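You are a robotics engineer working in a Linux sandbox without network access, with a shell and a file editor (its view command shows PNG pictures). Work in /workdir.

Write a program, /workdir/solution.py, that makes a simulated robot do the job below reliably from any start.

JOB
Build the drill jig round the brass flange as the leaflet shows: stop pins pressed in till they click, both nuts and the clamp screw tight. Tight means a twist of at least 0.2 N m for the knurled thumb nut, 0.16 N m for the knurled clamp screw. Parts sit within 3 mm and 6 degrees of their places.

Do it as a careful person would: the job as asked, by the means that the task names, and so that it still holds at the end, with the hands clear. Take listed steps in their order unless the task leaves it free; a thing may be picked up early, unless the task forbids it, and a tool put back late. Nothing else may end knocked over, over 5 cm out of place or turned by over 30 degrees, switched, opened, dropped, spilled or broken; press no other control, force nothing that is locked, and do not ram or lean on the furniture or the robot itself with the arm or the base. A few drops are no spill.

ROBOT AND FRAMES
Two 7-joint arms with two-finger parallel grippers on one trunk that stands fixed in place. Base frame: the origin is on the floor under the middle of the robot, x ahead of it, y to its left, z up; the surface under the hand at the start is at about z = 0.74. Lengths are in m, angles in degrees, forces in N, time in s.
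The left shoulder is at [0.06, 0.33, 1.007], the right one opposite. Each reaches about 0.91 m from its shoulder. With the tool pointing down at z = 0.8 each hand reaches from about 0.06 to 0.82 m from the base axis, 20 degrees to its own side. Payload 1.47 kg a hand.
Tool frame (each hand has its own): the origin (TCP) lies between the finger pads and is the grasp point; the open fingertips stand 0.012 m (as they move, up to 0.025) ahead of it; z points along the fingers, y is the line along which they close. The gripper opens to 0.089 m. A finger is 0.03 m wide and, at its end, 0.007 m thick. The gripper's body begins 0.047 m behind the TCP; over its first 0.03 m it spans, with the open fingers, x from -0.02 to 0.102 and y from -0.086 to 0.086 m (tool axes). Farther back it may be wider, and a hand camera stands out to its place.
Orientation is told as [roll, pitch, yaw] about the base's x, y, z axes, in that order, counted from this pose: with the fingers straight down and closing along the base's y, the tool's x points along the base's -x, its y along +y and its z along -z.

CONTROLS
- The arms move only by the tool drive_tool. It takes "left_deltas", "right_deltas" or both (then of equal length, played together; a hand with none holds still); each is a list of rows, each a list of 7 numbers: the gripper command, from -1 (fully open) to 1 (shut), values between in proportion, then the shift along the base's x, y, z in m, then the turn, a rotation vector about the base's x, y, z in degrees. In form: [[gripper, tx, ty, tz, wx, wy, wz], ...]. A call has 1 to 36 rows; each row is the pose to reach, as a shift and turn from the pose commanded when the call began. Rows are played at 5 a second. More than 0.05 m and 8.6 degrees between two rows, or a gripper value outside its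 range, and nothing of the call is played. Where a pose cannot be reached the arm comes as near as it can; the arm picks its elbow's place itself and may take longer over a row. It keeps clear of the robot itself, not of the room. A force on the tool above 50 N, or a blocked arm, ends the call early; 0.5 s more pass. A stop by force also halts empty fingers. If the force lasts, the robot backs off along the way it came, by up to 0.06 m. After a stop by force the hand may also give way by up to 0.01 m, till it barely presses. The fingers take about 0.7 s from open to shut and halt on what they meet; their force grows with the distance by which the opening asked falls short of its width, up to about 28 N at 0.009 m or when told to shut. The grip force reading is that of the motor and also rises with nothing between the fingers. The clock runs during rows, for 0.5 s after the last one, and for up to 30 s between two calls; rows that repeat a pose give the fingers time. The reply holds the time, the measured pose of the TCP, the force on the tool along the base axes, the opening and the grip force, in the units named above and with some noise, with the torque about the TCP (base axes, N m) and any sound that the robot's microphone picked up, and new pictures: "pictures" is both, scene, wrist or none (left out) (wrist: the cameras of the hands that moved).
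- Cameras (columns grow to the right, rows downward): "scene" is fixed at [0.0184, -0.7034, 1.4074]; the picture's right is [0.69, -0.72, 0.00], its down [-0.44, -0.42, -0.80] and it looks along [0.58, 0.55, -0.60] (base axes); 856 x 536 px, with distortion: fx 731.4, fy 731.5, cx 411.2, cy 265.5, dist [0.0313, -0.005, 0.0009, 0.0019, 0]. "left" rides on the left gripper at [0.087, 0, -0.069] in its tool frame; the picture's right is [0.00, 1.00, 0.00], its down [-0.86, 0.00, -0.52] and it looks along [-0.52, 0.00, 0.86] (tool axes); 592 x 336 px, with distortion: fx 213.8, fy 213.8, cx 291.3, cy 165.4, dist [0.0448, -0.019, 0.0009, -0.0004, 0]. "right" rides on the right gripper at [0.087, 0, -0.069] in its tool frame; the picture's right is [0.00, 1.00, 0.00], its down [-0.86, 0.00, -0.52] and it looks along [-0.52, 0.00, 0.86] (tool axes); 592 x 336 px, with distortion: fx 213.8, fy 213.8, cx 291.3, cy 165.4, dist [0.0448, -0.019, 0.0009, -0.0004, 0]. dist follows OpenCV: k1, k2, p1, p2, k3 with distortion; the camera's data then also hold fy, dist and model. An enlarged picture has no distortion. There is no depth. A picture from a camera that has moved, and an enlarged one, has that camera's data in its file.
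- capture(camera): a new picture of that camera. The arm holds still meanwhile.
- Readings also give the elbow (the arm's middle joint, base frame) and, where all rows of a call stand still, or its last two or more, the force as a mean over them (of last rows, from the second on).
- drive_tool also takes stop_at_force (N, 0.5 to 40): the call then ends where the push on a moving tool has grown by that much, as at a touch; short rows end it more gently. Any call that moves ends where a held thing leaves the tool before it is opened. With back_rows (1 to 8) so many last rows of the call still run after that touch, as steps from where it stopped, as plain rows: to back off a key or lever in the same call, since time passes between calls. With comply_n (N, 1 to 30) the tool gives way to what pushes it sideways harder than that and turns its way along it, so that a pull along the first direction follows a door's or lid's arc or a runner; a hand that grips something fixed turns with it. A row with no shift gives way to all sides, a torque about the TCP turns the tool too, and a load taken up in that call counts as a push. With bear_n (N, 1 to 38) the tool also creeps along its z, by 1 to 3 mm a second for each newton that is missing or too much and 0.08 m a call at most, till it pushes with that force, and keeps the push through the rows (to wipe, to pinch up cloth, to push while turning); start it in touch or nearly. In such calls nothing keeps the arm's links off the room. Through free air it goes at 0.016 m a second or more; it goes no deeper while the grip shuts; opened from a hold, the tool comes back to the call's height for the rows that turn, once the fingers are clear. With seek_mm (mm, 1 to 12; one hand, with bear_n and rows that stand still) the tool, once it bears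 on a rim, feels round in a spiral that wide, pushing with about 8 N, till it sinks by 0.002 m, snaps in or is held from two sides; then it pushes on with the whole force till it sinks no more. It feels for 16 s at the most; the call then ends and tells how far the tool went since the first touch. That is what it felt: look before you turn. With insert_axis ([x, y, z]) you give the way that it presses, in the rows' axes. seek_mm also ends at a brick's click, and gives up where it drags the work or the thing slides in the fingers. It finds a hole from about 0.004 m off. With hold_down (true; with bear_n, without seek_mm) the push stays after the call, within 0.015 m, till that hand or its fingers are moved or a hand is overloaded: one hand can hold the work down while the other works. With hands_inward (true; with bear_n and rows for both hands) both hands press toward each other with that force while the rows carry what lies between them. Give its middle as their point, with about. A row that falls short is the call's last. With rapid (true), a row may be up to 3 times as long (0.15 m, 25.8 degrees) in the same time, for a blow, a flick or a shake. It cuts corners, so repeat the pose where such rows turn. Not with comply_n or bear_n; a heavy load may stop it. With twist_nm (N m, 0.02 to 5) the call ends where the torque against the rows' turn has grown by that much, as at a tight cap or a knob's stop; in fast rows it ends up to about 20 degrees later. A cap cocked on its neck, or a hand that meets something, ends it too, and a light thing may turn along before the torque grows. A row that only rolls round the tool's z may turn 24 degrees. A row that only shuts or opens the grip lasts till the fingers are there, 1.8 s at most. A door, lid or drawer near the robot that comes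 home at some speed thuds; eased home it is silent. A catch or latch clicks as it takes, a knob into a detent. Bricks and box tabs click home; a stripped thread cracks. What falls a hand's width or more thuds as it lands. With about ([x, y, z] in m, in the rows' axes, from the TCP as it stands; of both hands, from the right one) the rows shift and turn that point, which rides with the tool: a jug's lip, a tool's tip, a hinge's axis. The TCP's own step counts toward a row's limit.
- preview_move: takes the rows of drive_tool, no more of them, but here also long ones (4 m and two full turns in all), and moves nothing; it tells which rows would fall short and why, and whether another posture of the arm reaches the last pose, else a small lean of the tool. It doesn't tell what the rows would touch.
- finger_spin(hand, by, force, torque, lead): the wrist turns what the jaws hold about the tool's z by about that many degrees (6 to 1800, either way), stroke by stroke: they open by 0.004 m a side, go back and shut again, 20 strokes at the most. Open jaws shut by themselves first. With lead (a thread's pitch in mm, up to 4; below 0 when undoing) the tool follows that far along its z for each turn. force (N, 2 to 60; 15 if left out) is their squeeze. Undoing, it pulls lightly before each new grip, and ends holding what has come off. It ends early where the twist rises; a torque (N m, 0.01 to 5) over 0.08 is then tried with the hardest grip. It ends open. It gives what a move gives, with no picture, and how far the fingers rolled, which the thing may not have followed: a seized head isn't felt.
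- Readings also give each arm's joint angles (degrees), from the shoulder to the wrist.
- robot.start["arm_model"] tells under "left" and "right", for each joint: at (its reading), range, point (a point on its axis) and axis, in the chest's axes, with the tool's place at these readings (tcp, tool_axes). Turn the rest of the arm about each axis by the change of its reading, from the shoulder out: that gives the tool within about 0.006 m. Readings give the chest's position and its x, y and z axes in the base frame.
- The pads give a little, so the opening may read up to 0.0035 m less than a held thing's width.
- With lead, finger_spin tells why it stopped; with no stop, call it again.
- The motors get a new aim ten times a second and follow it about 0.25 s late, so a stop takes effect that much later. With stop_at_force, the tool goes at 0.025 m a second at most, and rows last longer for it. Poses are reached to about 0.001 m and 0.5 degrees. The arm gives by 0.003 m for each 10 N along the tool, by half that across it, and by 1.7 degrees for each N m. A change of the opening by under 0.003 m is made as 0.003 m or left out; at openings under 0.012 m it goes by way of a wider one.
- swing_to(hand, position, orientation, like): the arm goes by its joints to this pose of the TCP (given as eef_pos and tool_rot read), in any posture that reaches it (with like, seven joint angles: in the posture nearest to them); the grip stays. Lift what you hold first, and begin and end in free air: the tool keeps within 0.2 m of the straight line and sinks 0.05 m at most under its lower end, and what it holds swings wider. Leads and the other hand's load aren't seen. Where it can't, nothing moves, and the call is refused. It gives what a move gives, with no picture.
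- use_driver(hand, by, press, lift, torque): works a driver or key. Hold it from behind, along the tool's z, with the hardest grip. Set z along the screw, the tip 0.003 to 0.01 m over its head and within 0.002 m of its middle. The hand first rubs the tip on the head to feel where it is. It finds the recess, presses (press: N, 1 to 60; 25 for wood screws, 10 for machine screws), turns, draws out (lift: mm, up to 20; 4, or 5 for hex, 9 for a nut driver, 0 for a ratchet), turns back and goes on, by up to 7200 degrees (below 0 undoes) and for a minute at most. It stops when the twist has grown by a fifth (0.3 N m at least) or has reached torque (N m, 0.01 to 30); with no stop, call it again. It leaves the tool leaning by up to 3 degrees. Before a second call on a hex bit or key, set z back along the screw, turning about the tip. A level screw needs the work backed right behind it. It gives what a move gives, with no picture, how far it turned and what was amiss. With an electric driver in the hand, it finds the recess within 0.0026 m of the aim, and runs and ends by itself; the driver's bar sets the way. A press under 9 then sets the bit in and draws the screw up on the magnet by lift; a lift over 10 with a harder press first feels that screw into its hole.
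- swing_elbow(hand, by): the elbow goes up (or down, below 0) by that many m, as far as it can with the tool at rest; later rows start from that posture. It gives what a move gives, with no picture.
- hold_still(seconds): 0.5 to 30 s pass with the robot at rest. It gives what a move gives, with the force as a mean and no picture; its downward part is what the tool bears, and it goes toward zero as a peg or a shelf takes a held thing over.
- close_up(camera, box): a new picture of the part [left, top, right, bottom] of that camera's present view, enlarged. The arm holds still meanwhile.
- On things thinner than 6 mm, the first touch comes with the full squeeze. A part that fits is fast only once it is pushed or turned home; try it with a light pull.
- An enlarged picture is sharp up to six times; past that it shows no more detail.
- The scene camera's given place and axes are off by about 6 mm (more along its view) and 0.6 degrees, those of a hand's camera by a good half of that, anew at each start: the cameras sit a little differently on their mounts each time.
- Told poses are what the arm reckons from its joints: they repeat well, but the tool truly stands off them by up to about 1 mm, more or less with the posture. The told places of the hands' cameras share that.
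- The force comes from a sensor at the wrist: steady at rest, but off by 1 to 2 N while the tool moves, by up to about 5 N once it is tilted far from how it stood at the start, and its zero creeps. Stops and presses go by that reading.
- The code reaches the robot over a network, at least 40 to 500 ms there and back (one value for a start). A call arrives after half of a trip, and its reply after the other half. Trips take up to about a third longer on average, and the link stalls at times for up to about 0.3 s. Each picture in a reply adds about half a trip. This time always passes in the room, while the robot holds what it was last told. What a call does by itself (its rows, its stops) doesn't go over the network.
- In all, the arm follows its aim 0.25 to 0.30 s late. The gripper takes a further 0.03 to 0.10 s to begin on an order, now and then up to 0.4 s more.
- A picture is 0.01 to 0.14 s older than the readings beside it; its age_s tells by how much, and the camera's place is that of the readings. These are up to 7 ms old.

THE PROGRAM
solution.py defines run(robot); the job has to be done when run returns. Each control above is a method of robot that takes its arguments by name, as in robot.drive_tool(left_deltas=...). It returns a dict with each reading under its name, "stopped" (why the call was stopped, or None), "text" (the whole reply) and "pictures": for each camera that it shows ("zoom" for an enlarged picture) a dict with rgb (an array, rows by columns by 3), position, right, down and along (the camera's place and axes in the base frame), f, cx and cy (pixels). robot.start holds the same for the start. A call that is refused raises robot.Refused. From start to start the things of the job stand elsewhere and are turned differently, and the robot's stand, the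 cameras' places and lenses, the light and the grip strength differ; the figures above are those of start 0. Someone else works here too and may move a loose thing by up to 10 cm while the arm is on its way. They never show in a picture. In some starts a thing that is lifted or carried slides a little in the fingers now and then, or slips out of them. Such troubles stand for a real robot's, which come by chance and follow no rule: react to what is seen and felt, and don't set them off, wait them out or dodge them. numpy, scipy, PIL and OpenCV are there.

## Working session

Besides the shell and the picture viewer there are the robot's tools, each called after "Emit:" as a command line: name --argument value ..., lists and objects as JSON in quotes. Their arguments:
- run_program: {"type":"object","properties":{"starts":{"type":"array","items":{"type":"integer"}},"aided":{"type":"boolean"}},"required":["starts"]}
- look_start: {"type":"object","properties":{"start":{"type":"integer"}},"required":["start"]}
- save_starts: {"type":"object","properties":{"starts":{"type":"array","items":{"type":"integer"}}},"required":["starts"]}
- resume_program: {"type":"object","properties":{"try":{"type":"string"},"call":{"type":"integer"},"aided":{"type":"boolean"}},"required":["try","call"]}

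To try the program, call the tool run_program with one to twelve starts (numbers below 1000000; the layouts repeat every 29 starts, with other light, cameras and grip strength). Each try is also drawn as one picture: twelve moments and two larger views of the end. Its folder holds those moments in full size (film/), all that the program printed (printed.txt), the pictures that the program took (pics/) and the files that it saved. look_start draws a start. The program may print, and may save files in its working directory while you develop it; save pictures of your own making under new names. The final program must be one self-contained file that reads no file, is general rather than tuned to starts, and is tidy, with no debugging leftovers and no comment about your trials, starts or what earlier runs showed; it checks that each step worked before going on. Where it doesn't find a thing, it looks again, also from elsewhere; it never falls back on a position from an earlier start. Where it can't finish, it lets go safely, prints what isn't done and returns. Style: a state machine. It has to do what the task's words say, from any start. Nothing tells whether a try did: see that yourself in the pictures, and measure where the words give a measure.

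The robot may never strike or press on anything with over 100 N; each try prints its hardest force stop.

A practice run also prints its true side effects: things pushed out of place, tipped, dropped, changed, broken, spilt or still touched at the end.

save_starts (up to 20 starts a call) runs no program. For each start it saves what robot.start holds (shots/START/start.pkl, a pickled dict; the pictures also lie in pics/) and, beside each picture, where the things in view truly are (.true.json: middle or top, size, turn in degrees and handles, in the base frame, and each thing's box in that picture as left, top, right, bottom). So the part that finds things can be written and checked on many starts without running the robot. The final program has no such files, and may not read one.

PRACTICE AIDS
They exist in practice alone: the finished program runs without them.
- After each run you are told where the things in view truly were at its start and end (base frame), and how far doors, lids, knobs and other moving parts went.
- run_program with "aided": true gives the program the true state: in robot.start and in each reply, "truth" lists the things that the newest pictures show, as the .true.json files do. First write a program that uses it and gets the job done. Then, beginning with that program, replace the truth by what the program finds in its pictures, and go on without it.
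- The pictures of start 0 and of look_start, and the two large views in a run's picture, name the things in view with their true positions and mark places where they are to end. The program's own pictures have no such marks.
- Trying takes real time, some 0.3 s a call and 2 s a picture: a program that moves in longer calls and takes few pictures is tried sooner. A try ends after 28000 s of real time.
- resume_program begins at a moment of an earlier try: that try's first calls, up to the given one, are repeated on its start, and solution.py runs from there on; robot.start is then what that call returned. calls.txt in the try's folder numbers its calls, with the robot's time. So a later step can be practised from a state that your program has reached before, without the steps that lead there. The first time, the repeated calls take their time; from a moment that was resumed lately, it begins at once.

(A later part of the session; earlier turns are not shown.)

```bash
cd /workdir && for f in dev/lib.py dev/harness.py dev/res.sh dev/oracle0.py dev/t_big.py dev/t_parts.py dev/t_show.py dev/t_cal2.py dev/t_vp.py dev/t_plan.py dev/survey1.py; do echo "#### $f"; cat $f; done; cat solution.py
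```

```text
#### dev/lib.py
# loads the production modules into one namespace, plus offline helpers
import os,sys,glob,time
os.environ.setdefault('OMP_NUM_THREADS','1');os.environ.setdefault('OPENBLAS_NUM_THREADS','1')
sys.path.insert(0,'/workdir/dev')
for _f in sorted(glob.glob('/workdir/src/*.py')): exec(compile(open(_f).read(),_f,'exec'))
from load import loadpic,zooms,truth
from PIL import Image
np.set_printoptions(precision=3,suppress=True,linewidth=170)
TOLD={'right':pose([0.08642,0.00057,-0.0689],np.array([[0,1,0],[-0.85598,0,-0.51702],[-0.51702,0,0.85598]]).T),'left':pose([0.08635,-0.00075,-0.06872],np.array([[0,1,0],[-0.85598,0,-0.51702],[-0.51702,0,0.85598]]).T)}
def offview(p,corr,side,w=0.089):
    v=View(p,corr,side,None);v.hand=hand_at(v.told@inverse(TOLD[side]),w);return v
def survey(s):
    run=os.path.basename([d for d in glob.glob(f'/workdir/runs/01[0-9]_start{s}')+glob.glob(f'/workdir/runs/sv_start{s}') if len(glob.glob(d+'/pics/*_zoom.png'))==32][-1])
    corr={'left':np.eye(4),'right':np.eye(4)}
    sides=['right']*2+['left']*2+['right']*6+['left']*4;Z=zooms(run)
    return [offview(p,corr,sd) for p,sd in zip([stitched(Z[k:k+4]) for k in range(0,24,4)]+Z[24:],sides)],corr
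def overlay(v,things,s=1,blockers=(),box=None,col=(0,255,0),gamma=1):
    im=(255*(v.rgb/255.)**gamma).astype(np.uint8)
    im=cv2.resize(im,None,fx=s,fy=s,interpolation=cv2.INTER_CUBIC if s>=1 else cv2.INTER_AREA)
    for t in things:
        for u in v.outline(t,[b for b in blockers if b is not t])[1]: cv2.circle(im,tuple(np.round(((u+.5)*s-.5)*16).astype(int).tolist()),8,col,-1,cv2.LINE_AA,4)
    return im
def sheet(ims,f='/workdir/tmp/a.png',cols=3):
    ims=list(ims);h=max(i.shape[0] for i in ims);w=max(i.shape[1] for i in ims)
    ims=[np.pad(i,((0,h-i.shape[0]),(0,w-i.shape[1]),(0,0))) for i in ims]
    while len(ims)%cols: ims.append(ims[0]*0)
    Image.fromarray(np.vstack([np.hstack(ims[i:i+cols]) for i in range(0,len(ims),cols)])).save(f)
def cs(c): return np.r_[c[:3,3]*1000,np.degrees(rotvec(c[:3,:3]))].round(2)
def calibrated(s):
    import pickle
    V,corr=survey(s);f=f'/workdir/tmp/cal/{s}.pkl'
    if not os.path.exists(f):
        b=[t for t in truth(s) if t['name']=='jig base'][0];R=[6,5,4,3,2,1.5,1,0.7]
        base=calibrate(Thing('base',flat_pose([*b['centre'][:2],0.74],b['yaw'])),V[6:10],R,True);l=calibrate(base,V[10:12],R,False)
        os.makedirs('/workdir/tmp/cal',exist_ok=True);pickle.dump((base.T,dict(corr),base.score,l.score),open(f,'wb'))
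    T,c,*sc=pickle.load(open(f,'rb'));corr.update(c);return V,Thing('base',T,score=sc[0])
def mosaic(V,z=0.75,x=(0.25,0.97),y=(0.33,-0.67),step=0.001):
    X,Y=np.meshgrid(np.arange(*x,step),np.arange(*y,-step));P=np.stack([X,Y,0*X+z],-1)
    out=np.zeros(X.shape+(3,),np.uint8);best=np.zeros(X.shape)+9
    for v in V:
        uv=v.project(P).astype(np.float32);d=np.linalg.norm(P-v.camera[:3,3],axis=2);m=v.holds(uv,1)&(d<best)
        out[m]=cv2.remap(v.rgb,uv,None,1)[m];best[m]=d[m]
    return out
#### dev/harness.py
# runs the production modules with logging; state is pickled at each state change so that runs can be resumed
import lib
from lib import *
import pickle,traceback
class Dev:
    n=0;job=None
def fmt(a):
    if isinstance(a,np.ndarray):
        if a.shape==(6,): return str(np.r_[a[:3]*1000,np.degrees(a[3:])].round(1).tolist())
        if np.abs(a).max()<0.03: return str((a*1000).round(1).tolist())+'mm'
        return str(a.round(4 if np.abs(a).max()<1.3 and a.shape==(3,) and a[2]>0.7 else 2).tolist())
    if isinstance(a,(float,np.floating)): return '%.1fmm'%(a*1000) if abs(a)<0.08 else '%.2f'%a
    return str(a)
def log(*a,view=None,things=()):
    tag=''
    if view is not None:
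        tag='o%03d'%Dev.n;Image.fromarray(overlay(view,things,blockers=things,gamma=0.7)).save(tag+'.jpg',quality=90);Dev.n+=1
    print('  ',*[fmt(x) for x in a],tag)
lib.log=log
class Spy:
    def __init__(s,robot): s.r=robot;s.start=robot.start;s.Refused=robot.Refused;s.t0=time.time();s.limit=3600;s.n=0;s.f=open('moves.txt','w',buffering=1)
    def __getattr__(s,name):
        def f(**k):
            if time.time()-s.t0>s.limit: raise KeyboardInterrupt('guard')
            r=getattr(s.r,name)(**k);s.n+=1
            h='left' if 'left_deltas' in k or k.get('hand')=='left' or k.get('camera')=='left' else 'right'
            extra=[l for l in r['text'].split('\n') if not l.startswith(('left_','right_','chest','clock','left joints','right joints'))]
            if name=='close_up': s.f.write(f'{s.n} close_up {h}\n');return r
            s.f.write(f"{s.n} {name} {h} {len(k.get(h+'_deltas',[]))} { {a:b for a,b in k.items() if 'deltas' not in a and a not in('pictures','like')} } "+(' '.join(str(r[h+x]) for x in('_eef_pos','_tool_rot','_ft_force','_moment','_gripper_width','_joint angles'))+f" t={r['clock']}" if 'clock' in r and h+'_eef_pos' in r else '')+f' {extra}\n')
            if any('heard' in l for l in extra): print('   !',s.n,[l for l in extra if 'heard' in l])
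            return r
        return f
def drive(robot,first=None,resume=None,stop=None,real=1500,states=260,patch=None):
    sys.stdout=open('log.txt','w',buffering=1)
    spy=Spy(robot);spy.limit=real+200
    if resume:
        job,name,spy.n=pickle.load(open(resume,'rb'));job.rig.robot=spy;state=getattr(job,name)
        if patch: state=patch(job) or state
    else:
        job=lib.Job(spy);state=first(job) if first else job.survey
    os.makedirs('st',exist_ok=True)
    t0=time.time();seen={}
    try:
        while state:
            key=(len(job.todo),state.__name__);seen[key]=seen.get(key,0)+1;states-=1
            if time.time()-t0>real or states<0 or seen[key]>6: print('GUARD');break
            print(state.__name__,spy.n,'t=%.0f'%job.rig.reading['clock'],job.todo[0].name if job.todo else '')
            job.rig.robot=None;rd=job.rig.reading;job.rig.reading={k:v for k,v in rd.items() if k!='pictures'}
            pickle.dump((job,state.__name__,spy.n),open(f'st/{spy.n}.pkl','wb'));job.rig.robot=spy
            if stop and stop(job,state): break
            state=job.step(state) if hasattr(job,'step') else state()
    except BaseException: traceback.print_exc(file=sys.stdout)
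    print('end',spy.n,'cpu %.0f real %.0f'%(time.process_time(),time.time()-t0))
    return job
#### dev/res.sh
#!/bin/bash
# usage: res.sh run N  -> writes a solution.py that resumes from runs/run/st/N.pkl
cat > /workdir/solution.py <<F
import sys; sys.path.insert(0,'/workdir/dev')
from oracle0 import *
def run(robot):
    drive(robot,resume='/workdir/runs/$1/st/$2.pkl'$3)
F
#### dev/oracle0.py
from harness import *
from ex import lying
def box(c,half,h,yaw=0): return Thing('fixture',flat_pose([*c,0.74],yaw),Shape().block((0,0),half,0,h).packed())
def first(job):
    job.left.swing(PARKED["left"]);job.right.swing(PARKED["right"]);R,L=job.right,job.left
    base=Thing('base',flat_pose([0.545,-0.233,0.74],-90));V=[]
    for y in(75,150,225,300):
        job.travel(R,facing_down([0.545,-0.233,0.885],y));V.append(R.zoom(base.skin,0.01))
    base=calibrate(base,V,[6,5,4,3,2,1.5,1,0.7],True);job.park(R);V=[]
    for y in(30,70):
        job.travel(L,facing_down([0.46,-0.1,0.93],y));V.append(L.zoom(base.skin,0.01))
    calibrate(base,V,[6,5,4,3,2,1.5,1,0.7],False);job.base=base
    U=lambda k,x,y,z=0.74,yaw=0:Thing(k,flat_pose([x,y,z],yaw))
    job.loose=[U('bar',.579,.038,yaw=-175),U('bar',.656,-.119,yaw=-62),U('pillar',.611,-.039,.758),U('pillar',.413,-.077),U('washer',.496,-.388,.772),U('washer',.494,-.448,.772),
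      lying([.735,-.128,.752],-90,'spigot'),U('flange',.493,-.065,.758,-23),U('pad',.523,.065),stood_on(lying([.647,-.341,.749],90,'bush',80),.74),U('bush',.39,-.201),U('bush',.64,-.509),U('bush',.461,-.294),U('plate',.712,-.237,.756,-100),
      lying([.44,-.145,.746],158,'pin'),lying([.697,.079,.746],36,'pin'),U('nut',.553,-.389,.7634),U('nut',.551,-.449,.7634),stood_on(lying([0.68,-0.497,0.754],-45,'screw',68.4),.74)]
    job.fixtures=[box((.609,-.42),(146,60),18,-1),box((.615,-.032),(145,60),18),box((.712,-.237),(60,22),16,-100),box((.84,-.30),(50,205),60),box((.615,.162),(145,50),90),box((.615,.31),(145,65),60)]
    return job.choose
#### dev/t_big.py
import lib
from lib import *
import pickle
for s in map(int,sys.argv[1:]):
    V,b=calibrated(s);V=V[:6];P={k:Palette([v for v in V if v.side==k]) for k in('left','right')}
    corr=V[0].corrections;keep=dict(corr);corr.update(left=np.eye(4),right=np.eye(4))
    t=time.time();S=Sighting(V,P);B=S.find_base();corr.update(keep);L=S.find_leaflet();bo=S.find_boards();pl=S.find_plate(L)
    tp=[t for t in truth(s) if t['name']=='bush plate'][0]
    print(s,'base',(1e3*(B.middle-b.middle))[:2].round(),round(wrapped(yaw_of(B.T)-yaw_of(b.T)),1),'leaf',[(l.T[:2,3].round(3).tolist(),round(yaw_of(l.T))) for l in L],[(x.kind[:4],x.T[:2,3].round(3).tolist(),round(yaw_of(x.T)),round(float(x.score),2)) for x in bo],'plate',(1e3*(pl.middle-tp['centre'])).round(),round(pl.score,2),round(time.time()-t))
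    pickle.dump(([(x.kind,x.T) for x in L+bo],pl.T),open(f'/workdir/tmp/cal/fx{s}.pkl','wb'))
#### dev/t_parts.py
import lib
from lib import *
import pickle
NAMES={'rest bar':'bar','spacer pillar':'pillar','thick washer':'washer','centre spigot':'spigot','brass flange':'flange','clamp pad':'pad','drill bush':'bush','stop pin':'pin','knurled thumb nut':'nut','knurled clamp screw':'screw'}
WANT=dict(bar=2,spigot=1,pin=2,flange=1,pad=1,pillar=2,washer=2,nut=2,bush=4,screw=1)
def fixtures(s):
    fx,pT=pickle.load(open(f'/workdir/tmp/cal/fx{s}.pkl','rb'));F=[Thing(k,T) for k,T in fx]
    rack=[f for f in F if f.kind=='rack'][0]
    F.append(leaflet_at(rack.T@pose((0.175,0.205,0))))
    return F+[Thing('rest',pT)],Thing('plate',pT)
if __name__=='__main__':
  for s in map(int,sys.argv[1:]):
    LOG=open(f'/workdir/tmp/cal/parts{s}.log','w')
    lib.log=lambda *a,**k:print(*[np.round(x,3) if isinstance(x,(float,np.floating,np.ndarray)) else x for x in a],file=LOG,flush=True)
    V,b=calibrated(s);V=V[:6];P={k:Palette([v for v in V if v.side==k]) for k in('left','right')}
    t=time.time();S=Sighting(V,P);F,pl=fixtures(s)
    parts=S.find_parts([k for k,n in WANT.items() for _ in range(n)],[b,pl]+F)
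    pickle.dump([(p.kind,p.T,p.score) for p in parts],open(f'/workdir/tmp/cal/parts{s}.pkl','wb'))
    miss={k:n-sum(p.kind==k for p in parts) for k,n in WANT.items()};bad=[]
    for tr in truth(s):
        k=NAMES.get(tr['name'])
        if k:
            d=min([np.linalg.norm((p.middle-tr['centre'])) for p in parts if p.kind==k],default=9)
            if d>0.003: bad.append((k,np.round(tr['centre'],3).tolist(),round(d*1000)))
    print(s,'missing',{k:n for k,n in miss.items() if n},'bad',bad,'low',[(p.kind,round(float(p.score),2)) for p in parts if p.score<0.5],round(time.time()-t),flush=True)
#### dev/t_show.py
# t_show.py layout:x,y ... -> crops of the survey views round a spot, with the parts found there
import lib
from lib import *
import pickle
from t_parts import fixtures
def crops(s,p,parts,n=4,half=0.04,size=260):
    V,b=calibrated(s);out=[]
    for v in sorted(V[:6],key=lambda v:np.linalg.norm(v.camera[:3,3]-p)):
        c=v.project(p)
        if v.holds(c,-5) and len(out)<n:
            k=size/(2*half*v.scale(p));M=np.array([[k,0,size/2-k*c[0]],[0,k,size/2-k*c[1]]])
            im=cv2.warpAffine((255*(v.rgb/255.)**0.75).astype(np.uint8),M,(size,size),flags=cv2.INTER_CUBIC)
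            for t in parts:
                if np.linalg.norm(t.middle-p)<0.08:
                    for u in v.outline(t)[1][::2]: cv2.circle(im,tuple(np.round((M@[*u,1])*16).astype(int).tolist()),6,(0,255,0),-1,cv2.LINE_AA,4)
            cv2.putText(im,f'{s} v{V.index(v)}',(3,14),0,0.45,(255,255,0));out.append(im)
    return out+[np.zeros((size,size,3),np.uint8)]*(n-len(out))
if __name__=='__main__':
    ims=[]
    for a in sys.argv[1:]:
        s,xy=a.split(':');s=int(s);xy=[float(v) for v in xy.split(',')]
        parts=[Thing(k,T) for k,T,_ in pickle.load(open(f'/workdir/tmp/cal/parts{s}.pkl','rb'))]
        ims+=crops(s,np.array([*xy[:2],0.755]),parts,3,xy[2] if len(xy)>2 else 0.035)
    sheet(ims,cols=6)
#### dev/t_cal2.py
import lib
from lib import *
from t_parts import NAMES
def quality(s,V):
    out=[]
    for tr in truth(s):
        k=NAMES.get(tr['name']);c=np.array(tr['centre'])
        if k in('washer','pillar','bush','pad'):
            foot=c[2]-SHAPES[k].high[2]/2
            if min(abs(foot-z) for z in(.74,.758,.772))<0.0006:
                t=Thing(k,pose([*c[:2],foot]))
                for v in V[:6]:
                    if v.holds(v.project(c),30):
                        f=fit(t,[v],(4,3,2,1.5,1),leeway((4,4,.05),.05))
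                        if f.score>0.5: out.append((v.side=='left',np.linalg.norm(f.middle-t.middle)*1000))
    o=np.array(out);return [round(float(np.median(o[o[:,0]==k,1])),1) if (o[:,0]==k).any() else None for k in(0,1)]
for s in map(int,sys.argv[1:]):
    V,b=calibrated(s);corr=V[0].corrections;q0=quality(s,V);c0={k:cs(v) for k,v in corr.items()}
    R=(4,3,2,1.5,1,0.7)
    b2=calibrate(b,V[6:10]+[v for v in V[:6] if v.side=='right' and v.sees(b)],R,True)
    l=calibrate(b2,V[10:12]+[v for v in V[:6] if v.side=='left' and v.sees(b)],R,False)
    print(s,q0,quality(s,V),c0['right'],cs(corr['right']),round(b.score,2),round(b2.score,2),'L',c0['left'],cs(corr['left']),round(l.score,2),flush=True)
#### dev/t_vp.py
from lib import *
import pickle
st=pickle.load(open('/workdir/shots/0/start.pkl','rb'))
class R: start=st
rig=Rig(R)
X,Y=np.meshgrid(np.arange(.23,.92,.02),np.arange(-.6,.26,.02));P=np.stack([X,Y,0*X+.75],-1).reshape(-1,3)
def seen(T):
    l=apply(inverse(T@LENS),P);u=213.8*l[:,:2]/l[:,2:]+(291.3,165.4)
    return (u[:,0]>104)&(u[:,0]<483)&(u[:,1]>5)&(u[:,1]<212)
def tool(arm,x,y,off,z=1.05): return facing_down((x,y,z),arm.chain.bearing((x,y))+off)
if __name__=='__main__':
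  for sr,sl in((1,1),(1,-1),(-1,-1),(-1,1)):
    rng=np.random.default_rng(0);A=[rig.left]*2+[rig.right]*4
    q=np.array([[.66,.1,30],[.37,.1,30],[.37,-.45,30],[.66,-.45,30],[.66,-.18,30],[.37,-.18,30]])
    def val(q):
        n=sum(seen(tool(a,x,y,o*(sl if a is rig.left else sr))).astype(int) for a,(x,y,o) in zip(A,q))
        return (n>=1).mean()+(n>=2).mean()+0.3*(n>=3).mean(),(n>=1).mean(),(n>=2).mean()
    best=val(q)
    for it in range(2500):
        k=rng.integers(6);r=q.copy();r[k]+=rng.normal(size=3)*(.04,.05,15);r[k]=np.round(r[k],2);r[k,2]=round(r[k,2]/5)*5
        if not 30<=r[k,2]<=330 or r[k,0]>.69 or r[k,0]<.28 or not -.6<r[k,1]<.3: continue
        v=val(r)
        if v>best and A[k].chain.solve(tool(A[k],*r[k,:2],r[k,2]*(sl if k<2 else sr))) is not None: best,q=v,r
    print(sr,sl,np.round(best,3),q.tolist())
#### dev/t_plan.py
from ex import *
import pickle,types
s=pickle.load(open(f'/workdir/shots/0/start.pkl','rb'))
rig=Rig(types.SimpleNamespace(start=s))
base=Thing('base',flat_pose([0.545,-0.233,0.74],-90))
def d(e):
    if e is None: return None
    T=e.part.T@e.grip.T
    return e.arm.side,'w',round(e.grip.width*1000),'cost',round(e.cost,2),'z',T[:3,2].round(2),'in part',(e.grip.T[:3,3]*1000).round(1),'meet',None if e.meeting is None else (e.meeting[:3,3],e.meeting[:3,2].round(2)),'spot',None if e.spot is None else (e.spot[:3,3],e.spot[:3,2].round(2))
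for p in [lying([0.44,-0.145,0.746],158,'pin'),lying([0.697,0.079,0.746],36,'pin'),lying([0.735,-0.128,0.752],-90,'spigot'),lying([0.647,-0.341,0.749],90,'bush',80),stood_on(lying([0.68,-0.497,0.754],-45,'screw',68.4),.74),stood_on(lying([0.6,-0.65,0.754],-45,'screw',180),.74),Thing('spigot',flat_pose([0.888,0.088,0.74],0)),stood_on(Thing('bar',pose([0.638,0.106,0.745],turn([1,0,0],90))),.74),Thing('flange',flat_pose([0.527,0.08,0.758],83)),Thing('bar',flat_pose([0.834,0.088,0.74],20)),lying([0.787,-0.07,0.75],10,'pillar')]:
    t=time.time();e=final_errand(rig,p,[base]) or relay_errand(rig,p,[base]);print(p.kind,round(time.time()-t,1),str(d(e)).replace('array','').replace('np.float64',''))
#### dev/survey1.py
import sys; sys.path.insert(0,'/workdir/dev')
from x import *
def run(robot):
    sys.stdout=open('log.txt','w',buffering=1)
    x=X(robot)
    def tiles(h):
        for v in(0,108):
            for u in(98,292): x.call('close_up',camera=h,box=[u,v,u+197,v+112])
    x.go('right',[0.42,-0.45,1.05],rpy(0,0,0),hold=1);tiles('right')
    x.go('right',[0.69,-0.45,1.05],rpy(0,0,0),hold=1);tiles('right')
    x.go('left',[0.67,0.10,1.05],rpy(0,0,0),hold=1);tiles('left')
    x.go('left',[0.42,0.10,1.05],rpy(0,0,0),hold=1);tiles('left')
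    x.go('left',[0.3,0.3,1.05])
    x.go('right',[0.68,-0.18,1.05],rpy(0,0,0),hold=1);tiles('right')
    x.go('right',[0.42,-0.18,1.05],rpy(0,0,0),hold=1);tiles('right')
    tr=robot.start['truth']
    b=[t for t in tr if t['name']=='jig base'][0]
    B=np.array([*b['centre'][:2],0.758])
    for yaw in(15,105,195,285):
        x.go('right',B+[0,0,0.125],rpy(0,0,yaw),hold=2); x.show('right')
        x.zoom('right',B+[0,0,0.01],1.6)
    x.go('right',[0.3,-0.42,1.0],rpy(0,0,150))
    d=B[:2]-[0.06,0.33];az=np.degrees(np.arctan2(d[1],d[0]));D=np.linalg.norm(d);P=np.array([*(B[:2]-d/D*max(0.12,D-0.66)),0.93])
    for yaw in(az+35,az-45):
        x.go('left',P,rpy(0,0,yaw),hold=2); x.show('left')
        x.zoom('left',B+[0,0,0.01],2.4)
    for box in([100,150,297,262],[285,150,482,262]): x.call('close_up',camera='left',box=box)
    x.show('left');print(robot.preview_move(left_deltas=[[-1,0,0,-0.05,0,0,0],[-1,0.3,0,-0.05,0,0,0],[-1,0,0,0,0,0,170],[-1,0,0,0,0,0,0]]))
import sys; sys.path.insert(0,'/workdir/dev')
from oracle0 import *
def patch(job):
    job.todo=[s for s in job.todo if s.name!='thumb nut 2']
    job.loose=[p for p in job.loose if p.kind!='screw']
    k,T,_=[p for p in pickle.load(open('/workdir/tmp/cal/parts0.pkl','rb')) if p[0]=='screw'][0]
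    job.loose.append(Thing(k,T));job.loose.append(lying([.639,-.2,.746],0,'pin'))
    job.right.slide(raised(job.right.aim,0.02))
    return job.bring
def run(robot):
    drive(robot,resume='/workdir/runs/021_start0/st/474.pkl',patch=patch,real=4000)
```

```bash
cd /workdir && cat runs/021_start0/log.txt | cut -c1-170 | head -150
```

```text
hand_over 224 t=348 stop pin 2
   remedy 
   remedy 
   given [-0.2, 1.5, -1.8, -0.9, -0.7, -0.7] 0.55 o000
   stereo [0.0, 0.6, -0.6, 0.1, -1.4, -1.4] 0.55 o001
bring 243 t=376 stop pin 2
   load pin [0.1, -0.1, -0.8, 0.9, -2.6, 0.0] 0.40 o002
   base [0.2, 0.1, -0.1, 0.0, -0.0, 0.1] 0.77 o003
   load pin [0.0, -0.3, -0.1, 0.1, 0.2, -0.0] 0.43 o004
   base [0.1, -0.2, 0.0, -0.0, 0.0, -0.1] 0.76 o005
insert 250 t=382 stop pin 2
   down 4.6mm [0.7, -0.2, 0.5] [0.5, 0.5, 4.6]mm 
   wiggled 4.4mm [2.0, 1.3, 3.3] [0.5, 0.4, 4.4]mm 
   down 4.6mm [0.8, 0.3, 0.8] [-0.2, -0.1, 4.6]mm 
   pushed 4.6mm [-1.0, 0.3, 7.4] [-0.2, -0.1, 4.6]mm 
   pushed 4.5mm [-0.5, 0.2, 11.4] [-0.1, -0.0, 4.5]mm 
   pushed 4.4mm [0.5, -0.2, 13.8] [0.1, 0.1, 4.4]mm 
press 261 t=399 stop pin 2
   pressed [0.3, -0.1, 0.1] [-1.3, -0.3, -7.0]mm False 
   pressed [0.0, 0.2, 0.1] [-1.7, -1.1, -10.8]mm False 
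   pressed [-0.5, 0.2, 0.0] [-2.8, -0.1, -15.1]mm False 
   pressed [-3.5, 0.2, 6.8] [-2.2, -0.1, -15.8]mm False 
   pressed [-4.8, -0.7, 13.1] [-2.2, -0.1, -15.9]mm False 
   pressed [-5.2, -0.9, 20.5] [-2.4, -0.1, -15.9]mm False 
   pressed [-6.0, -1.7, 26.7] [-2.6, -0.1, -15.9]mm False 
   pressed [-6.6, -0.8, 32.7] [-2.7, -0.1, -15.9]mm False 
   pressed [-5.7, -0.4, 37.9] [-2.8, 0.1, -15.8]mm False 
check 275 t=422 stop pin 2
   seated [-0.3, -0.4, 1.7, 0.1, 1.3, 0.0] 0.20 o006
choose 277 t=424 flange
   direct_errand flange right 43.7mm [0.493, -0.065, 0.766] 
fetch 277 t=424 flange
   part [0.1, -0.4, -0.1, -0.2, -0.3, 0.1] 0.78 o007
bring 284 t=434 flange
   load flange [-0.6, 0.1, 0.4, 0.4, -0.5, 0.1] 0.72 o008
   base [-0.0, 0.1, 0.1, 0.0, -0.0, 0.1] 0.76 o009
   load flange [-0.2, 0.1, -0.3, 0.3, 0.1, 0.2] 0.70 o010
   base [-0.1, 0.1, -0.0, -0.0, -0.0, -0.0] 0.71 o011
insert 291 t=441 flange
   down 0.4mm [-0.1, -0.1, 0.9] [-0.3, -0.8, 0.4]mm 
check 295 t=449 flange
   seated [0.1, -0.6, -0.1, -0.6, 0.1, 0.4] 0.72 o012
choose 297 t=450 clamp pad
   direct_errand clamp pad right 13.2mm [0.523, 0.065, 0.747] 
fetch 297 t=450 clamp pad
   part [0.2, 0.5, 0.2, -0.2, 0.2, -0.0] 0.41 o013
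bring 304 t=461 clamp pad
   load pad [0.9, 0.3, 1.5, -0.6, 2.2, -0.0] 0.67 o014
   base [-0.0, 0.1, 0.0, -0.0, 0.0, -0.0] 0.75 o015
   holder [0.1, 0.1, 0.0, -0.0, -0.0, -0.3] 0.71 
   load pad [0.5, 0.3, 0.7, 0.1, -0.7, 0.0] 0.72 o016
   base [-0.1, -0.2, -0.1, 0.0, 0.0, -0.0] 0.75 o017
   holder [-0.0, -0.0, 0.1, -0.1, -0.0, 0.0] 0.77 
insert 311 t=467 clamp pad
   down 5.5mm [0.7, 0.1, -0.6] [0.3, -0.1, 5.5]mm 
   wiggled 3.1mm [2.1, 0.4, -0.4] [-1.0, -0.0, 3.1]mm 
   down 3.0mm [0.3, 0.2, 0.0] [-0.9, -0.0, 3.0]mm 
   wiggled 2.6mm [-0.3, 0.4, 5.6] [-0.0, 0.3, 2.6]mm 
   down 2.6mm [0.6, 0.0, 0.2] [-0.6, -0.0, 2.6]mm 
   wiggled 2.4mm [0.6, 1.7, 4.6] [0.9, 1.2, 2.4]mm 
   down 2.6mm [0.5, 0.0, 0.3] [0.1, 0.6, 2.6]mm 
   wiggled 2.4mm [0.8, 1.4, 4.8] [0.9, 0.7, 2.4]mm 
check 326 t=492 clamp pad
   seated [0.7, -0.2, 4.9, -0.2, 0.4, 0.0] 0.69 o018
choose 328 t=493 pillar 1
   direct_errand pillar 1 right 0.2mm [0.611, -0.039, 0.778] 
fetch 328 t=493 pillar 1
   part [-0.0, -0.1, -0.2, -0.2, 0.1, 0.0] 0.85 o019
bring 335 t=503 pillar 1
   load pillar [-0.2, 0.0, -0.5, 0.1, 0.2, -0.0] 0.85 o020
   base [0.2, -0.2, -0.0, 0.0, 0.0, 0.1] 0.78 o021
   load pillar [0.0, -0.1, 0.1, 0.2, 0.0, -0.0] 0.84 o022
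   base [0.1, -0.1, -0.0, 0.0, 0.0, 0.0] 0.70 o023
insert 342 t=509 pillar 1
   down 53.0mm [-0.4, -0.4, -0.3] [0.0, 0.0, 0.05] 
   wiggled 49.5mm [1.1, 0.2, -0.3] [-0.0, 0.0, 0.05] 
   down -0.1mm [0.0, -0.2, 0.5] [-0.2, 0.1, -0.1]mm 
check 349 t=524 pillar 1
   seated [-0.2, -0.0, -0.5, -0.1, 0.3, -0.0] 0.84 o024
choose 351 t=526 pillar 2
   direct_errand pillar 2 right 1.1mm [0.413, -0.077, 0.76] 
fetch 351 t=526 pillar 2
   part [0.1, -0.4, -0.3, -0.3, 0.2, -0.0] 0.83 o025
bring 358 t=536 pillar 2
   load pillar [-0.2, 0.2, -0.2, 0.1, 0.1, -0.0] 0.85 o026
   base [-0.2, 0.1, -0.0, 0.0, 0.0, -0.1] 0.75 o027
   load pillar [0.1, 0.1, 0.3, 0.1, 0.0, -0.0] 0.88 o028
   base [0.1, 0.1, 0.2, -0.0, 0.0, -0.1] 0.68 o029
insert 365 t=541 pillar 2
   down 0.3mm [0.1, 0.2, 0.5] [0.2, 0.4, 0.3]mm 
check 369 t=551 pillar 2
   seated [0.1, 0.2, -0.6, -0.0, -0.1, -0.0] 0.85 o030
choose 371 t=552 bush plate
   direct_errand bush plate right 0.18 [0.712, -0.237, 0.761] 
fetch 371 t=552 bush plate
   part [-0.2, 0.1, -0.5, -0.0, -0.1, -0.4] 0.72 o031
bring 378 t=563 bush plate
   load plate [-0.0, -0.1, -0.4, -0.1, -0.1, 0.2] 0.78 o032
   base [0.3, 0.1, -0.0, -0.0, 0.0, 0.3] 0.82 o033
   load plate [-0.1, -0.0, 0.2, -0.1, -0.0, 0.1] 0.76 o034
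   base [-0.1, 0.0, 0.1, 0.0, 0.0, -0.0] 0.80 o035
insert 385 t=568 bush plate
   down 13.3mm [-0.1, 0.2, -0.4] [-0.3, 0.4, 13.3]mm 
   wiggled 10.5mm [1.6, 0.6, -0.8] [-0.8, -0.4, 10.5]mm 
   down 1.7mm [-0.6, 0.3, -0.1] [0.2, -0.1, 1.7]mm 
   wiggled -0.3mm [0.8, 0.8, 4.8] [-0.8, 0.5, -0.3]mm 
   down -0.3mm [1.3, 0.3, -0.2] [-0.9, 0.3, -0.3]mm 
check 395 t=586 bush plate
   seated [-0.6, -0.2, -0.6, -0.2, -0.1, 0.1] 0.71 o036
choose 397 t=588 washer 1
   direct_errand washer 1 right 0.0mm [0.494, -0.448, 0.774] 
fetch 397 t=588 washer 1
   part [-0.1, -0.2, -0.4, -0.1, -0.4, -0.0] 0.77 o037
bring 404 t=600 washer 1
   load washer [-0.4, -0.3, -0.1, 0.4, -1.5, -0.0] 0.84 o038
   base [-0.3, -0.4, 0.0, -0.0, 0.0, -0.1] 0.64 o039
   load washer [-0.3, -0.1, -0.8, -0.0, -0.1, 0.0] 0.86 o040
   base [0.0, 0.1, -0.2, -0.0, -0.0, -0.1] 0.65 o041
insert 411 t=605 washer 1
   down 9.4mm [-0.8, 0.1, -0.3] [-0.2, -0.4, 9.4]mm 
   wiggled 6.2mm [-0.1, 0.2, -0.3] [-1.7, -0.2, 6.2]mm 
   down 1.4mm [-0.3, -0.3, 0.4] [-1.1, -0.1, 1.4]mm 
   wiggled 1.1mm [-0.5, -0.5, 4.8] [-0.6, -0.2, 1.1]mm 
   down 1.3mm [-0.5, -0.4, 0.6] [-0.7, -0.2, 1.3]mm 
   wiggled 1.1mm [-2.0, 0.5, 5.1] [-0.7, 0.3, 1.1]mm 
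   down 1.3mm [-0.5, -0.1, 0.0] [-0.5, -0.4, 1.3]mm 
   wiggled 1.1mm [-4.0, -0.7, 6.1] [-0.6, 0.3, 1.1]mm 
check 426 t=631 washer 1
   seated [-1.1, -0.1, -2.5, -0.0, -1.3, -0.0] 0.81 o042
choose 428 t=633 washer 2
   direct_errand washer 2 right 1.9mm [0.496, -0.388, 0.774] 
fetch 428 t=633 washer 2
   part [-0.5, -0.3, -0.4, -0.1, -0.5, -0.0] 0.77 o043
bring 435 t=643 washer 2
   load washer [-0.8, -0.2, -0.3, -0.0, -1.3, 0.0] 0.84 o044
   base [0.3, -0.1, 0.2, 0.0, -0.0, 0.1] 0.63 o045
   load washer [-0.3, 0.1, -0.7, -0.1, 0.4, -0.0] 0.87 o046
   base [-0.1, 0.1, -0.1, 0.0, -0.0, 0.1] 0.69 o047
insert 442 t=648 washer 2
   down 9.6mm [0.0, 0.3, 0.2] [0.3, 0.0, 9.6]mm 
   wiggled 6.4mm [0.2, 0.2, -0.5] [-1.6, 0.1, 6.4]mm 
   down 1.3mm [-0.2, 0.1, 0.3] [-1.2, 0.3, 1.3]mm 
   wiggled 1.2mm [-0.5, 0.5, 5.3] [-0.9, 0.3, 1.2]mm 
   down 1.3mm [0.0, 0.1, 0.9] [-1.0, 0.3, 1.3]mm 
   wiggled 1.2mm [-0.8, 0.3, 4.9] [-0.8, 0.3, 1.2]mm 
   down 1.2mm [-0.4, 0.0, 0.3] [-0.3, -0.2, 1.2]mm 
   wiggled 1.0mm [-0.8, 0.5, 4.9] [-0.3, 0.3, 1.0]mm 
check 457 t=675 washer 2
   seated [-0.9, 0.0, -2.6, -0.2, -1.3, -0.0] 0.83 o048
choose 459 t=676 thumb nut 1
```

```bash
cd /workdir && cat runs/023_start0/log.txt | cut -c1-170 | head -150; tail -3 runs/023_start0/moves.txt | cut -c1-400; grep finger_spin runs/023_start0/moves.txt | cut -c1-700
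```

```text
bring 475 t=695 thumb nut 1
   load nut [0.2, 0.1, -0.3, -0.1, -0.1, 0.0] 0.84 o000
   base [0.4, 0.4, 0.4, -0.0, 0.0, -0.1] 0.78 o001
   load nut [-0.1, 0.0, 0.2, -0.0, -0.1, 0.0] 0.88 o002
   base [-0.3, -0.1, 0.1, -0.0, 0.0, -0.0] 0.79 o003
insert 482 t=702 thumb nut 1
start_thread 483 t=704 thumb nut 1
   touch [0.3, -0.4, 6.2]mm [0.9, -1.5, -0.9] 
   wiggled [0.3, -0.4, 6.2]mm [0.0, -2.5, 3.7] 
   turned -2.60 [-0.8, -0.2, 5.6]mm [-5.0, -3.4, 6.2] [0.05, 0.11, 0.04] 
   turned 134.40 [0.4, 0.2, 5.3]mm [-1.6, -0.4, 4.8] [0.04, 0.1, 0.06] 
   pulled stopped in row 6 (right hand): the force on the tool changed by as much as was asked; the commanded pose now lies on the row's line, as far along as the tool go
tighten 490 t=717 thumb nut 1
   started [-0.2, 0.1, -0.2, 0.1, 0.1, 0.0] 0.87 [-0.0, 0.7, 5.1]mm o004
   spun 920.00 None [-0.7, -0.3, -2.9]mm 
   spun 910.00 None [-0.8, 0.0, -5.9]mm 
   spun 1.00 the twist at the wrist rose to the torque asked for [-0.6, 0.1, -5.9]mm 
check 496 t=862 thumb nut 1
   seated [-1.2, -0.4, -1.6, 0.1, -0.1, 0.0] 0.88 o005
choose 498 t=864 drill bush 1
   direct_errand drill bush 1 right 0.9mm [0.461, -0.294, 0.754] 
fetch 498 t=864 drill bush 1
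   part [-0.1, 0.2, -0.3, -0.0, 0.2, -0.0] 0.84 o006
bring 505 t=874 drill bush 1
   load bush [-0.3, -0.1, 0.1, 0.1, 0.2, -0.0] 0.87 o007
   base [-0.3, 0.1, -0.2, 0.0, 0.0, -0.2] 0.69 o008
   holder [0.7, -0.1, -0.2, 0.1, -0.1, -0.0] 0.82 
   load bush [0.2, 0.0, -0.2, 0.2, 0.1, 0.0] 0.85 o009
   base [0.2, -0.1, -0.2, 0.0, 0.0, 0.0] 0.70 o010
   holder [-0.0, 0.0, 0.0, 0.1, -0.1, -0.0] 0.82 
insert 512 t=879 drill bush 1
   down -0.1mm [-0.2, -0.3, 0.5] [0.4, 0.2, -0.1]mm 
check 516 t=887 drill bush 1
   seated [0.1, -0.2, -0.4, -0.4, 0.3, -0.0] 0.89 o011
choose 518 t=889 drill bush 2
   direct_errand drill bush 2 right 1.4mm [0.39, -0.201, 0.754] 
fetch 518 t=889 drill bush 2
   part [-0.1, -0.4, -0.3, -0.1, 0.2, 0.0] 0.88 o012
bring 525 t=899 drill bush 2
   load bush [-0.6, 0.2, -0.3, -0.1, 0.0, 0.0] 0.83 o013
   base [-0.4, 0.2, -0.1, -0.0, 0.0, 0.0] 0.64 o014
   holder [-0.0, 0.4, 0.0, 0.0, -0.1, 0.1] 0.83 
   load bush [0.2, -0.0, 0.1, -0.1, -0.0, -0.0] 0.79 o015
   base [0.2, -0.1, 0.1, -0.0, 0.0, -0.0] 0.65 o016
   holder [0.0, -0.1, 0.1, -0.0, 0.0, 0.0] 0.81 
insert 532 t=904 drill bush 2
   down 15.3mm [-0.6, -0.1, -0.1] [-0.1, -0.1, 15.3]mm 
   wiggled 12.5mm [0.3, 0.0, -0.4] [-1.3, 0.0, 12.5]mm 
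   down -0.1mm [-1.0, -0.6, 0.5] [-0.0, -0.1, -0.1]mm 
check 539 t=917 drill bush 2
   seated [-0.2, 0.0, -0.7, 0.1, 0.4, -0.0] 0.82 o017
choose 541 t=919 drill bush 3
   direct_errand drill bush 3 right 0.12 [0.64, -0.509, 0.754] 
fetch 541 t=919 drill bush 3
   part [-0.3, 0.2, -0.2, 0.1, 0.0, -0.0] 0.89 o018
bring 548 t=930 drill bush 3
   load bush [-0.0, -0.3, -0.5, -0.1, 0.1, -0.0] 0.83 o019
   base [-0.0, -0.4, -0.2, 0.0, 0.0, 0.1] 0.64 o020
   holder [-0.1, 0.1, -0.2, -0.2, -0.0, -0.0] 0.84 
   load bush [0.6, 0.3, 0.2, -0.0, -0.1, -0.0] 0.86 o021
   base [0.4, 0.4, 0.3, 0.0, -0.0, 0.1] 0.64 o022
   holder [-0.1, 0.0, 0.2, -0.0, 0.1, -0.1] 0.85 
insert 555 t=937 drill bush 3
   down -0.2mm [0.4, -0.3, 0.5] [0.5, 0.3, -0.2]mm 
check 559 t=944 drill bush 3
   seated [-0.1, -0.2, -0.6, -0.1, 0.4, -0.0] 0.90 o023
choose 561 t=946 drill bush 4
   relay_errand drill bush 4 right 10.02 [0.647, -0.341, 0.7496] 
fetch 561 t=946 drill bush 4
   part [0.2, 0.3, -0.4, -0.2, 0.1, -0.9] 0.83 o024
set_down 568 t=961 drill bush 4
   load bush [-0.0, -0.1, -0.6, 0.2, 0.1, -0.4] 0.84 o025
choose 575 t=971 drill bush 4
   giving_errand drill bush 4 left 5.08 [0.3856, -0.0294, 0.7496] 
fetch 575 t=971 drill bush 4
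   part [-0.1, 0.3, -0.3, -0.4, 0.0, -0.3] 0.80 o026
hand_over 584 t=987 drill bush 4
   given [-0.4, 0.2, -0.3, -0.2, 0.2, 0.2] 0.89 o027
   stereo [0.2, -0.3, 0.2, -0.0, 0.0, 0.0] 0.88 o028
bring 597 t=1009 drill bush 4
   load bush [-0.2, 0.3, -0.5, -0.2, 0.1, -0.0] 0.89 o029
   base [-0.4, -0.1, -0.3, 0.0, 0.0, -0.1] 0.63 o030
   holder [0.1, -0.0, -0.1, -0.1, -0.0, 0.2] 0.86 
   load bush [0.1, -0.0, 0.1, -0.2, -0.0, 0.0] 0.89 o031
   base [0.2, -0.1, 0.1, -0.0, 0.0, 0.1] 0.61 o032
   holder [-0.0, 0.0, 0.1, 0.0, -0.0, -0.1] 0.84 
insert 604 t=1014 drill bush 4
   down 0.2mm [-0.3, -0.2, 0.5] [0.2, -0.0, 0.2]mm 
check 608 t=1022 drill bush 4
   seated [0.0, 0.2, -0.0, -0.1, 0.3, -0.0] 0.90 o033
choose 610 t=1023 clamp screw
   relay_errand clamp screw right 10.86 [0.6872, -0.4984, 0.7499] 
fetch 610 t=1023 clamp screw
   part [-0.7, -0.2, -0.8, 0.7, 0.6, 0.6] 0.81 o034
set_down 617 t=1035 clamp screw
   load screw [-0.3, -0.2, -0.8, 0.1, -0.2, 0.0] 0.89 o035
choose 624 t=1046 clamp screw
   giving_errand clamp screw left 6.04 [0.385, -0.0298, 0.7502] 
fetch 624 t=1046 clamp screw
   part [0.8, 0.7, -0.6, 0.4, -0.8, 0.3] 0.76 o036
hand_over 633 t=1062 clamp screw
   remedy 
   remedy 
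   given [-0.5, 1.9, -0.7, 0.5, -0.2, -0.1] 0.91 o037
   stereo [0.1, -1.0, 0.5, -0.1, -0.1, -0.1] 0.85 o038
bring 652 t=1088 clamp screw
   remedy 
   remedy 
   load screw [0.2, -0.3, -0.0, 0.1, 0.2, 0.0] 0.82 o039
   base [0.2, -0.0, 0.2, 0.0, 0.0, -0.1] 0.72 o040
   holder [-0.0, -0.2, -0.0, -0.0, 0.1, -0.0] 0.84 
   load screw [0.1, 0.0, -0.1, -0.1, -0.0, 0.0] 0.83 o041
   base [0.0, 0.2, -0.0, 0.0, -0.0, 0.0] 0.72 o042
   holder [-0.0, -0.0, 0.0, 0.0, 0.0, -0.0] 0.82 
insert 665 t=1102 clamp screw
start_thread 666 t=1104 clamp screw
   touch [0.6, -0.2, 7.1]mm [1.3, -0.5, -0.1] 
   wiggled [0.6, -0.2, 7.1]mm [0.5, -2.4, 4.6] 
   turned 2.30 [-2.1, 0.1, 6.8]mm [-4.1, -3.7, 6.9] [0.04, 0.03, 0.05] 
   turned 135.90 [0.2, 0.9, 6.3]mm [-0.1, -0.2, 4.8] [0.06, 0.11, 0.06] 
   pulled stopped in row 6 (right hand): the force on the tool changed by as much as was asked; the commanded pose now lies on the row's line, as far along as the tool go
tighten 673 t=1118 clamp screw
   started [-0.0, 0.2, -0.1, -0.2, 0.3, 0.0] 0.87 [0.2, 0.7, 6.2]mm o043
   spun 950.00 None [-0.6, 0.1, -4.3]mm 
   spun 849.00 the twist at the wrist rose to the torque asked for [-0.1, -0.3, -5.8]mm 
check 678 t=1251 clamp screw
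   seated [0.4, 0.9, -0.6, 0.2, 0.1, 0.0] 0.88 o044
choose 680 t=1253 
finish 680 t=1253 
end 682 cpu 19 real 2865
680 close_up right
681 preview_move right 15 {}  ['every row is in reach']
682 drive_tool right 16 {} [0.3197, -0.4496, 0.9797] [0.2, -0.1, 165.2] [0.6, 0.3, 0.0] [-0.04, 0.04, 0.02] 0.0889 [42.3, -63.0, -46.9, 144.2, -40.8, 89.5, 31.8] t=1257.1 []
493 finger_spin right 0 {'hand': 'right', 'by': 1800, 'lead': 1.25, 'torque': 0.3} [0.5442, -0.2994, 0.8463] [0.4, 0.6, 29.9] [0.6, -0.5, -0.2] [0.07, 0.05, 0.02] 0.0418 [14.2, 12.9, -11.0, 122.3, 3.5, 45.8, 151.1] t=779.4 ['fingers rolled: 920.0', 'strokes: 6']
494 finger_spin right 0 {'hand': 'right', 'by': 1800, 'lead': 1.25, 'torque': 0.3} [0.5441, -0.2991, 0.8433] [-0.2, 0.1, 19.6] [0.4, -0.4, -0.4] [0.05, 0.02, 0.03] 0.041 [18.8, 13.0, -15.4, 123.2, 4.5, 44.4, 160.9] t=840.1 ['fingers rolled: 910.0', 'strokes: 6']
495 finger_spin right 0 {'hand': 'right', 'by': 1800, 'lead': 1.25, 'torque': 0.3} [0.5443, -0.299, 0.8433] [0.1, -0.5, -168.2] [0.3, -0.7, 0.1] [0.1, 0.01, 0.03] 0.041 [0.5, 12.9, 3.3, 122.7, -1.3, 45.0, -7.2] t=860.5 ['fingers rolled: 1.0', 'strokes: 2', 'stopped: the twist at the wrist rose to the torque asked for']
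676 finger_spin right 0 {'hand': 'right', 'by': 1800, 'lead': 1.25, 'torque': 0.25} [0.5444, -0.2331, 0.845] [0.4, 0.6, -5.6] [0.3, 0.1, 0.3] [-0.01, 0.0, 0.03] 0.041 [66.9, 26.5, -59.8, 119.3, 30.3, 51.3, 175.3] t=1181.1 ['fingers rolled: 950.0', 'strokes: 6']
677 finger_spin right 0 {'hand': 'right', 'by': 1800, 'lead': 1.25, 'torque': 0.25} [0.5449, -0.2335, 0.8435] [0.8, -0.5, 51.0] [0.5, 0.1, 0.1] [-0.01, 0.03, 0.02] 0.0418 [55.3, 20.2, -46.6, 120.3, 21.2, 47.6, 124.9] t=1249.7 ['fingers rolled: 849.0', 'strokes: 7', 'stopped: the twist at the wrist rose to the torque asked for']
```

```bash
cd /workdir && awk '$1>=628 && $1<=660' runs/023_start0/moves.txt | cut -c1-620
```

```text
628 drive_tool left 22 {} [0.3659, -0.0409, 0.8281] [0.0, -6.0, 30.9] [-0.4, 0.7, 0.7] [-0.1, -0.05, 0.01] 0.0536 [44.6, 13.4, 8.1, 125.5, -11.9, 41.2, -87.7] t=1054.7 []
629 close_up left
630 drive_tool left 4 {} [0.3674, -0.0408, 0.8078] [-0.2, -7.0, 30.9] [0.7, 0.6, 0.8] [-0.09, 0.1, 0.01] 0.0277 [45.2, 15.9, 7.4, 126.1, -14.6, 38.0, -85.3] t=1056.5 []
631 drive_tool left 9 {'stop_at_force': 5} [0.3713, -0.0376, 0.7678] [-0.2, -7.0, 30.9] [-0.3, 0.7, 0.7] [-0.09, -0.04, -0.01] 0.0277 [45.2, 21.2, 6.2, 126.6, -17.3, 32.4, -83.4] t=1059.0 []
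632 drive_tool left 1 {} [0.3713, -0.0375, 0.7678] [-0.2, -7.0, 30.9] [-0.1, 0.6, 1.2] [-0.06, 0.01, 0.02] 0.0137 [45.2, 21.2, 6.2, 126.6, -17.3, 32.4, -83.4] t=1060.1 []
633 drive_tool left 5 {} [0.3713, -0.0376, 0.7927] [-0.2, -7.0, 30.9] [0.1, 0.3, 0.3] [-0.04, 0.05, 0.0] 0.0137 [44.4, 17.8, 7.4, 126.4, -15.7, 35.8, -84.9] t=1061.8 []
634 preview_move left 34 {}  ['left hand would fall short: row 27, 28, 29, 30, 31, 32, 33, 34 (row 27: joint 7 at its end (1 is at the shoulder); short by 0.0 m and 51.0 degrees; another posture of the arm reaches the last pose)']
635 swing_elbow left 0 {'hand': 'left', 'by': 0.3} [0.3717, -0.0378, 0.7923] [-0.2, -7.0, 30.9] [0.1, 0.3, 0.2] [-0.04, 0.05, 0.01] 0.0137 [44.4, 17.9, 7.3, 126.3, -15.8, 35.8, -84.9] t=1063.0 ['left hand out of reach, approached as far as the arm can: row 1']
636 preview_move left 34 {}  ['left hand would fall short: row 27, 28, 29, 30, 31, 32, 33, 34 (row 27: joint 7 at its end (1 is at the shoulder); short by 0.001 m and 51.0 degrees; another posture of the arm reaches the last pose)']
637 drive_tool left 5 {} [0.3716, -0.0376, 0.9205] [-0.2, -7.0, 30.9] [0.1, 0.4, 0.5] [-0.06, 0.04, 0.02] 0.0137 [42.5, 4.6, 10.2, 120.0, -9.4, 55.0, -91.1] t=1065.0 []
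638 drive_tool left 2 {} [0.3716, -0.038, 0.9998] [-0.1, -7.0, 30.9] [0.1, 0.8, -0.2] [-0.11, 0.05, 0.01] 0.0137 [42.1, 0.5, 10.8, 111.4, -7.6, 67.5, -93.4] t=1066.2 []
639 swing_to left 0 {'hand': 'left', 'position': [0.45, 0.05371868580294338, 1.0], 'orientation': [1.8196594532476563e-07, -37.59022542423384, -90.0000012796602]} [0.4502, 0.0541, 0.9997] [-0.1, -37.4, -89.8] [0.0, 0.5, 0.2] [0.05, -0.02, 0.02] 0.0137 [24.4, -9.2, -1.8, 129.6, 44.4, 52.8, 87.1] t=1070.7 []
640 preview_move left 4 {}  ['every row is in reach']
641 drive_tool left 5 {} [0.3995, 0.0533, 0.8468] [0.1, -37.6, -90.2] [0.1, 0.4, 0.1] [0.06, -0.01, 0.01] 0.0137 [28.4, 0.1, 1.2, 144.7, 68.4, 34.7, 61.3] t=1072.7 []
642 preview_move right 11 {}  ['every row is in reach']
643 drive_tool right 12 {} [0.3988, -0.0265, 0.9133] [-0.1, -37.4, 90.2] [0.6, -0.7, -0.7] [0.14, 0.0, 0.11] 0.0583 [14.3, -7.7, 17.3, 141.8, 59.0, 39.9, 76.6] t=1076.0 []
644 close_up right
645 drive_tool right 4 {} [0.3992, -0.0133, 0.8968] [-0.2, -38.1, 89.7] [0.5, -0.8, -0.2] [0.1, -0.01, 0.1] 0.0425 [15.7, -4.3, 18.5, 141.4, 63.1, 36.1, 73.8] t=1077.8 []
646 drive_tool right 9 {'stop_at_force': 5} [0.3991, 0.0123, 0.8653] [-0.2, -38.1, 89.8] [0.4, -0.4, -0.2] [0.07, -0.02, 0.09] 0.0425 [17.9, 3.1, 20.7, 139.0, 68.4, 29.9, 69.8] t=1080.3 []
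647 close_up right
648 drive_tool right 1 {} [0.3992, 0.012, 0.8653] [-0.3, -38.1, 89.7] [0.9, -0.8, -0.3] [0.11, -0.01, 0.09] 0.0277 [17.9, 3.1, 20.7, 139.0, 68.4, 29.8, 69.8] t=1081.7 []
649 drive_tool left 1 {} [0.3998, 0.0532, 0.8471] [0.1, -37.6, -90.2] [0.4, 0.2, 0.9] [0.08, 0.05, -0.02] 0.0259 [28.4, 0.1, 1.2, 144.7, 68.3, 34.8, 61.3] t=1082.8 []
650 drive_tool left 3 {} [0.3996, 0.0845, 0.8872] [0.2, -37.6, -90.2] [0.2, 0.2, 1.1] [0.08, -0.01, 0.01] 0.0259 [25.0, -8.6, -1.4, 147.0, 58.2, 40.8, 68.1] t=1084.3 []
651 preview_move left 13 {}  ['every row is in reach']
652 drive_tool left 14 {} [0.3, 0.3003, 0.9802] [-0.1, -0.3, 175.0] [0.2, 0.8, 0.8] [-0.09, 0.03, 0.03] 0.0259 [17.3, -48.7, -7.9, 153.2, -6.1, 75.7, 8.7] t=1088.0 []
653 preview_move right 33 {}  ['right hand would fall short: row 24, 25, 26, 27, 28, 29, 30 (row 24: joint 7 at its end (1 is at the shoulder); short by 0.002 m and 56.0 degrees; another posture of the arm reaches the last pose)']
654 swing_elbow right 0 {'hand': 'right', 'by': 0.3} [0.3991, 0.0121, 0.8651] [-0.2, -38.1, 89.7] [0.7, -0.9, -0.1] [0.11, 0.01, 0.11] 0.0277 [17.9, 3.1, 20.7, 139.0, 68.4, 29.8, 69.8] t=1089.4 ['right hand out of reach, approached as far as the arm can: row 1']
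655 preview_move right 33 {}  ['right hand would fall short: row 24, 25, 26, 27, 28, 29, 30 (row 24: joint 7 at its end (1 is at the shoulder); short by 0.003 m and 56.0 degrees; another posture of the arm reaches the last pose)']
656 drive_tool right 2 {} [0.3989, 0.0111, 0.9192] [-0.2, -38.1, 89.7] [0.9, -1.1, -1.2] [0.16, 0.04, 0.14] 0.0277 [17.0, -4.8, 19.7, 138.5, 59.9, 36.3, 80.3] t=1090.8 []
657 drive_tool right 3 {} [0.3992, 0.0125, 1.0006] [-0.2, -38.1, 89.7] [0.9, -0.8, -1.4] [0.13, 0.03, 0.14] 0.0277 [15.2, -12.9, 18.6, 133.5, 50.9, 46.9, 92.3] t=1092.2 []
658 swing_to right 0 {'hand': 'right', 'position': [0.45, -0.23335437591316446, 1.0], 'orientation': [-0.0757678139360588, -0.4626502785956157, -15.013033557655943]} [0.4501, -0.2336, 0.9998] [0.0, -0.6, -15.0] [0.9, -0.3, -0.4] [0.04, 0.09, 0.03] 0.0277 [14.2, -14.5, -0.1, 126.8, -0.4, 67.2, -150.8] t=1097.9 []
659 preview_move right 4 {}  ['every row is in reach']
660 drive_tool right 5 {} [0.5461, -0.2334, 0.882] [-0.2, -0.4, -15.0] [0.5, 0.1, -0.6] [0.0, 0.04, 0.04] 0.0277 [12.7, 10.4, -1.4, 119.0, -0.1, 50.4, -153.6] t=1099.8 []
```

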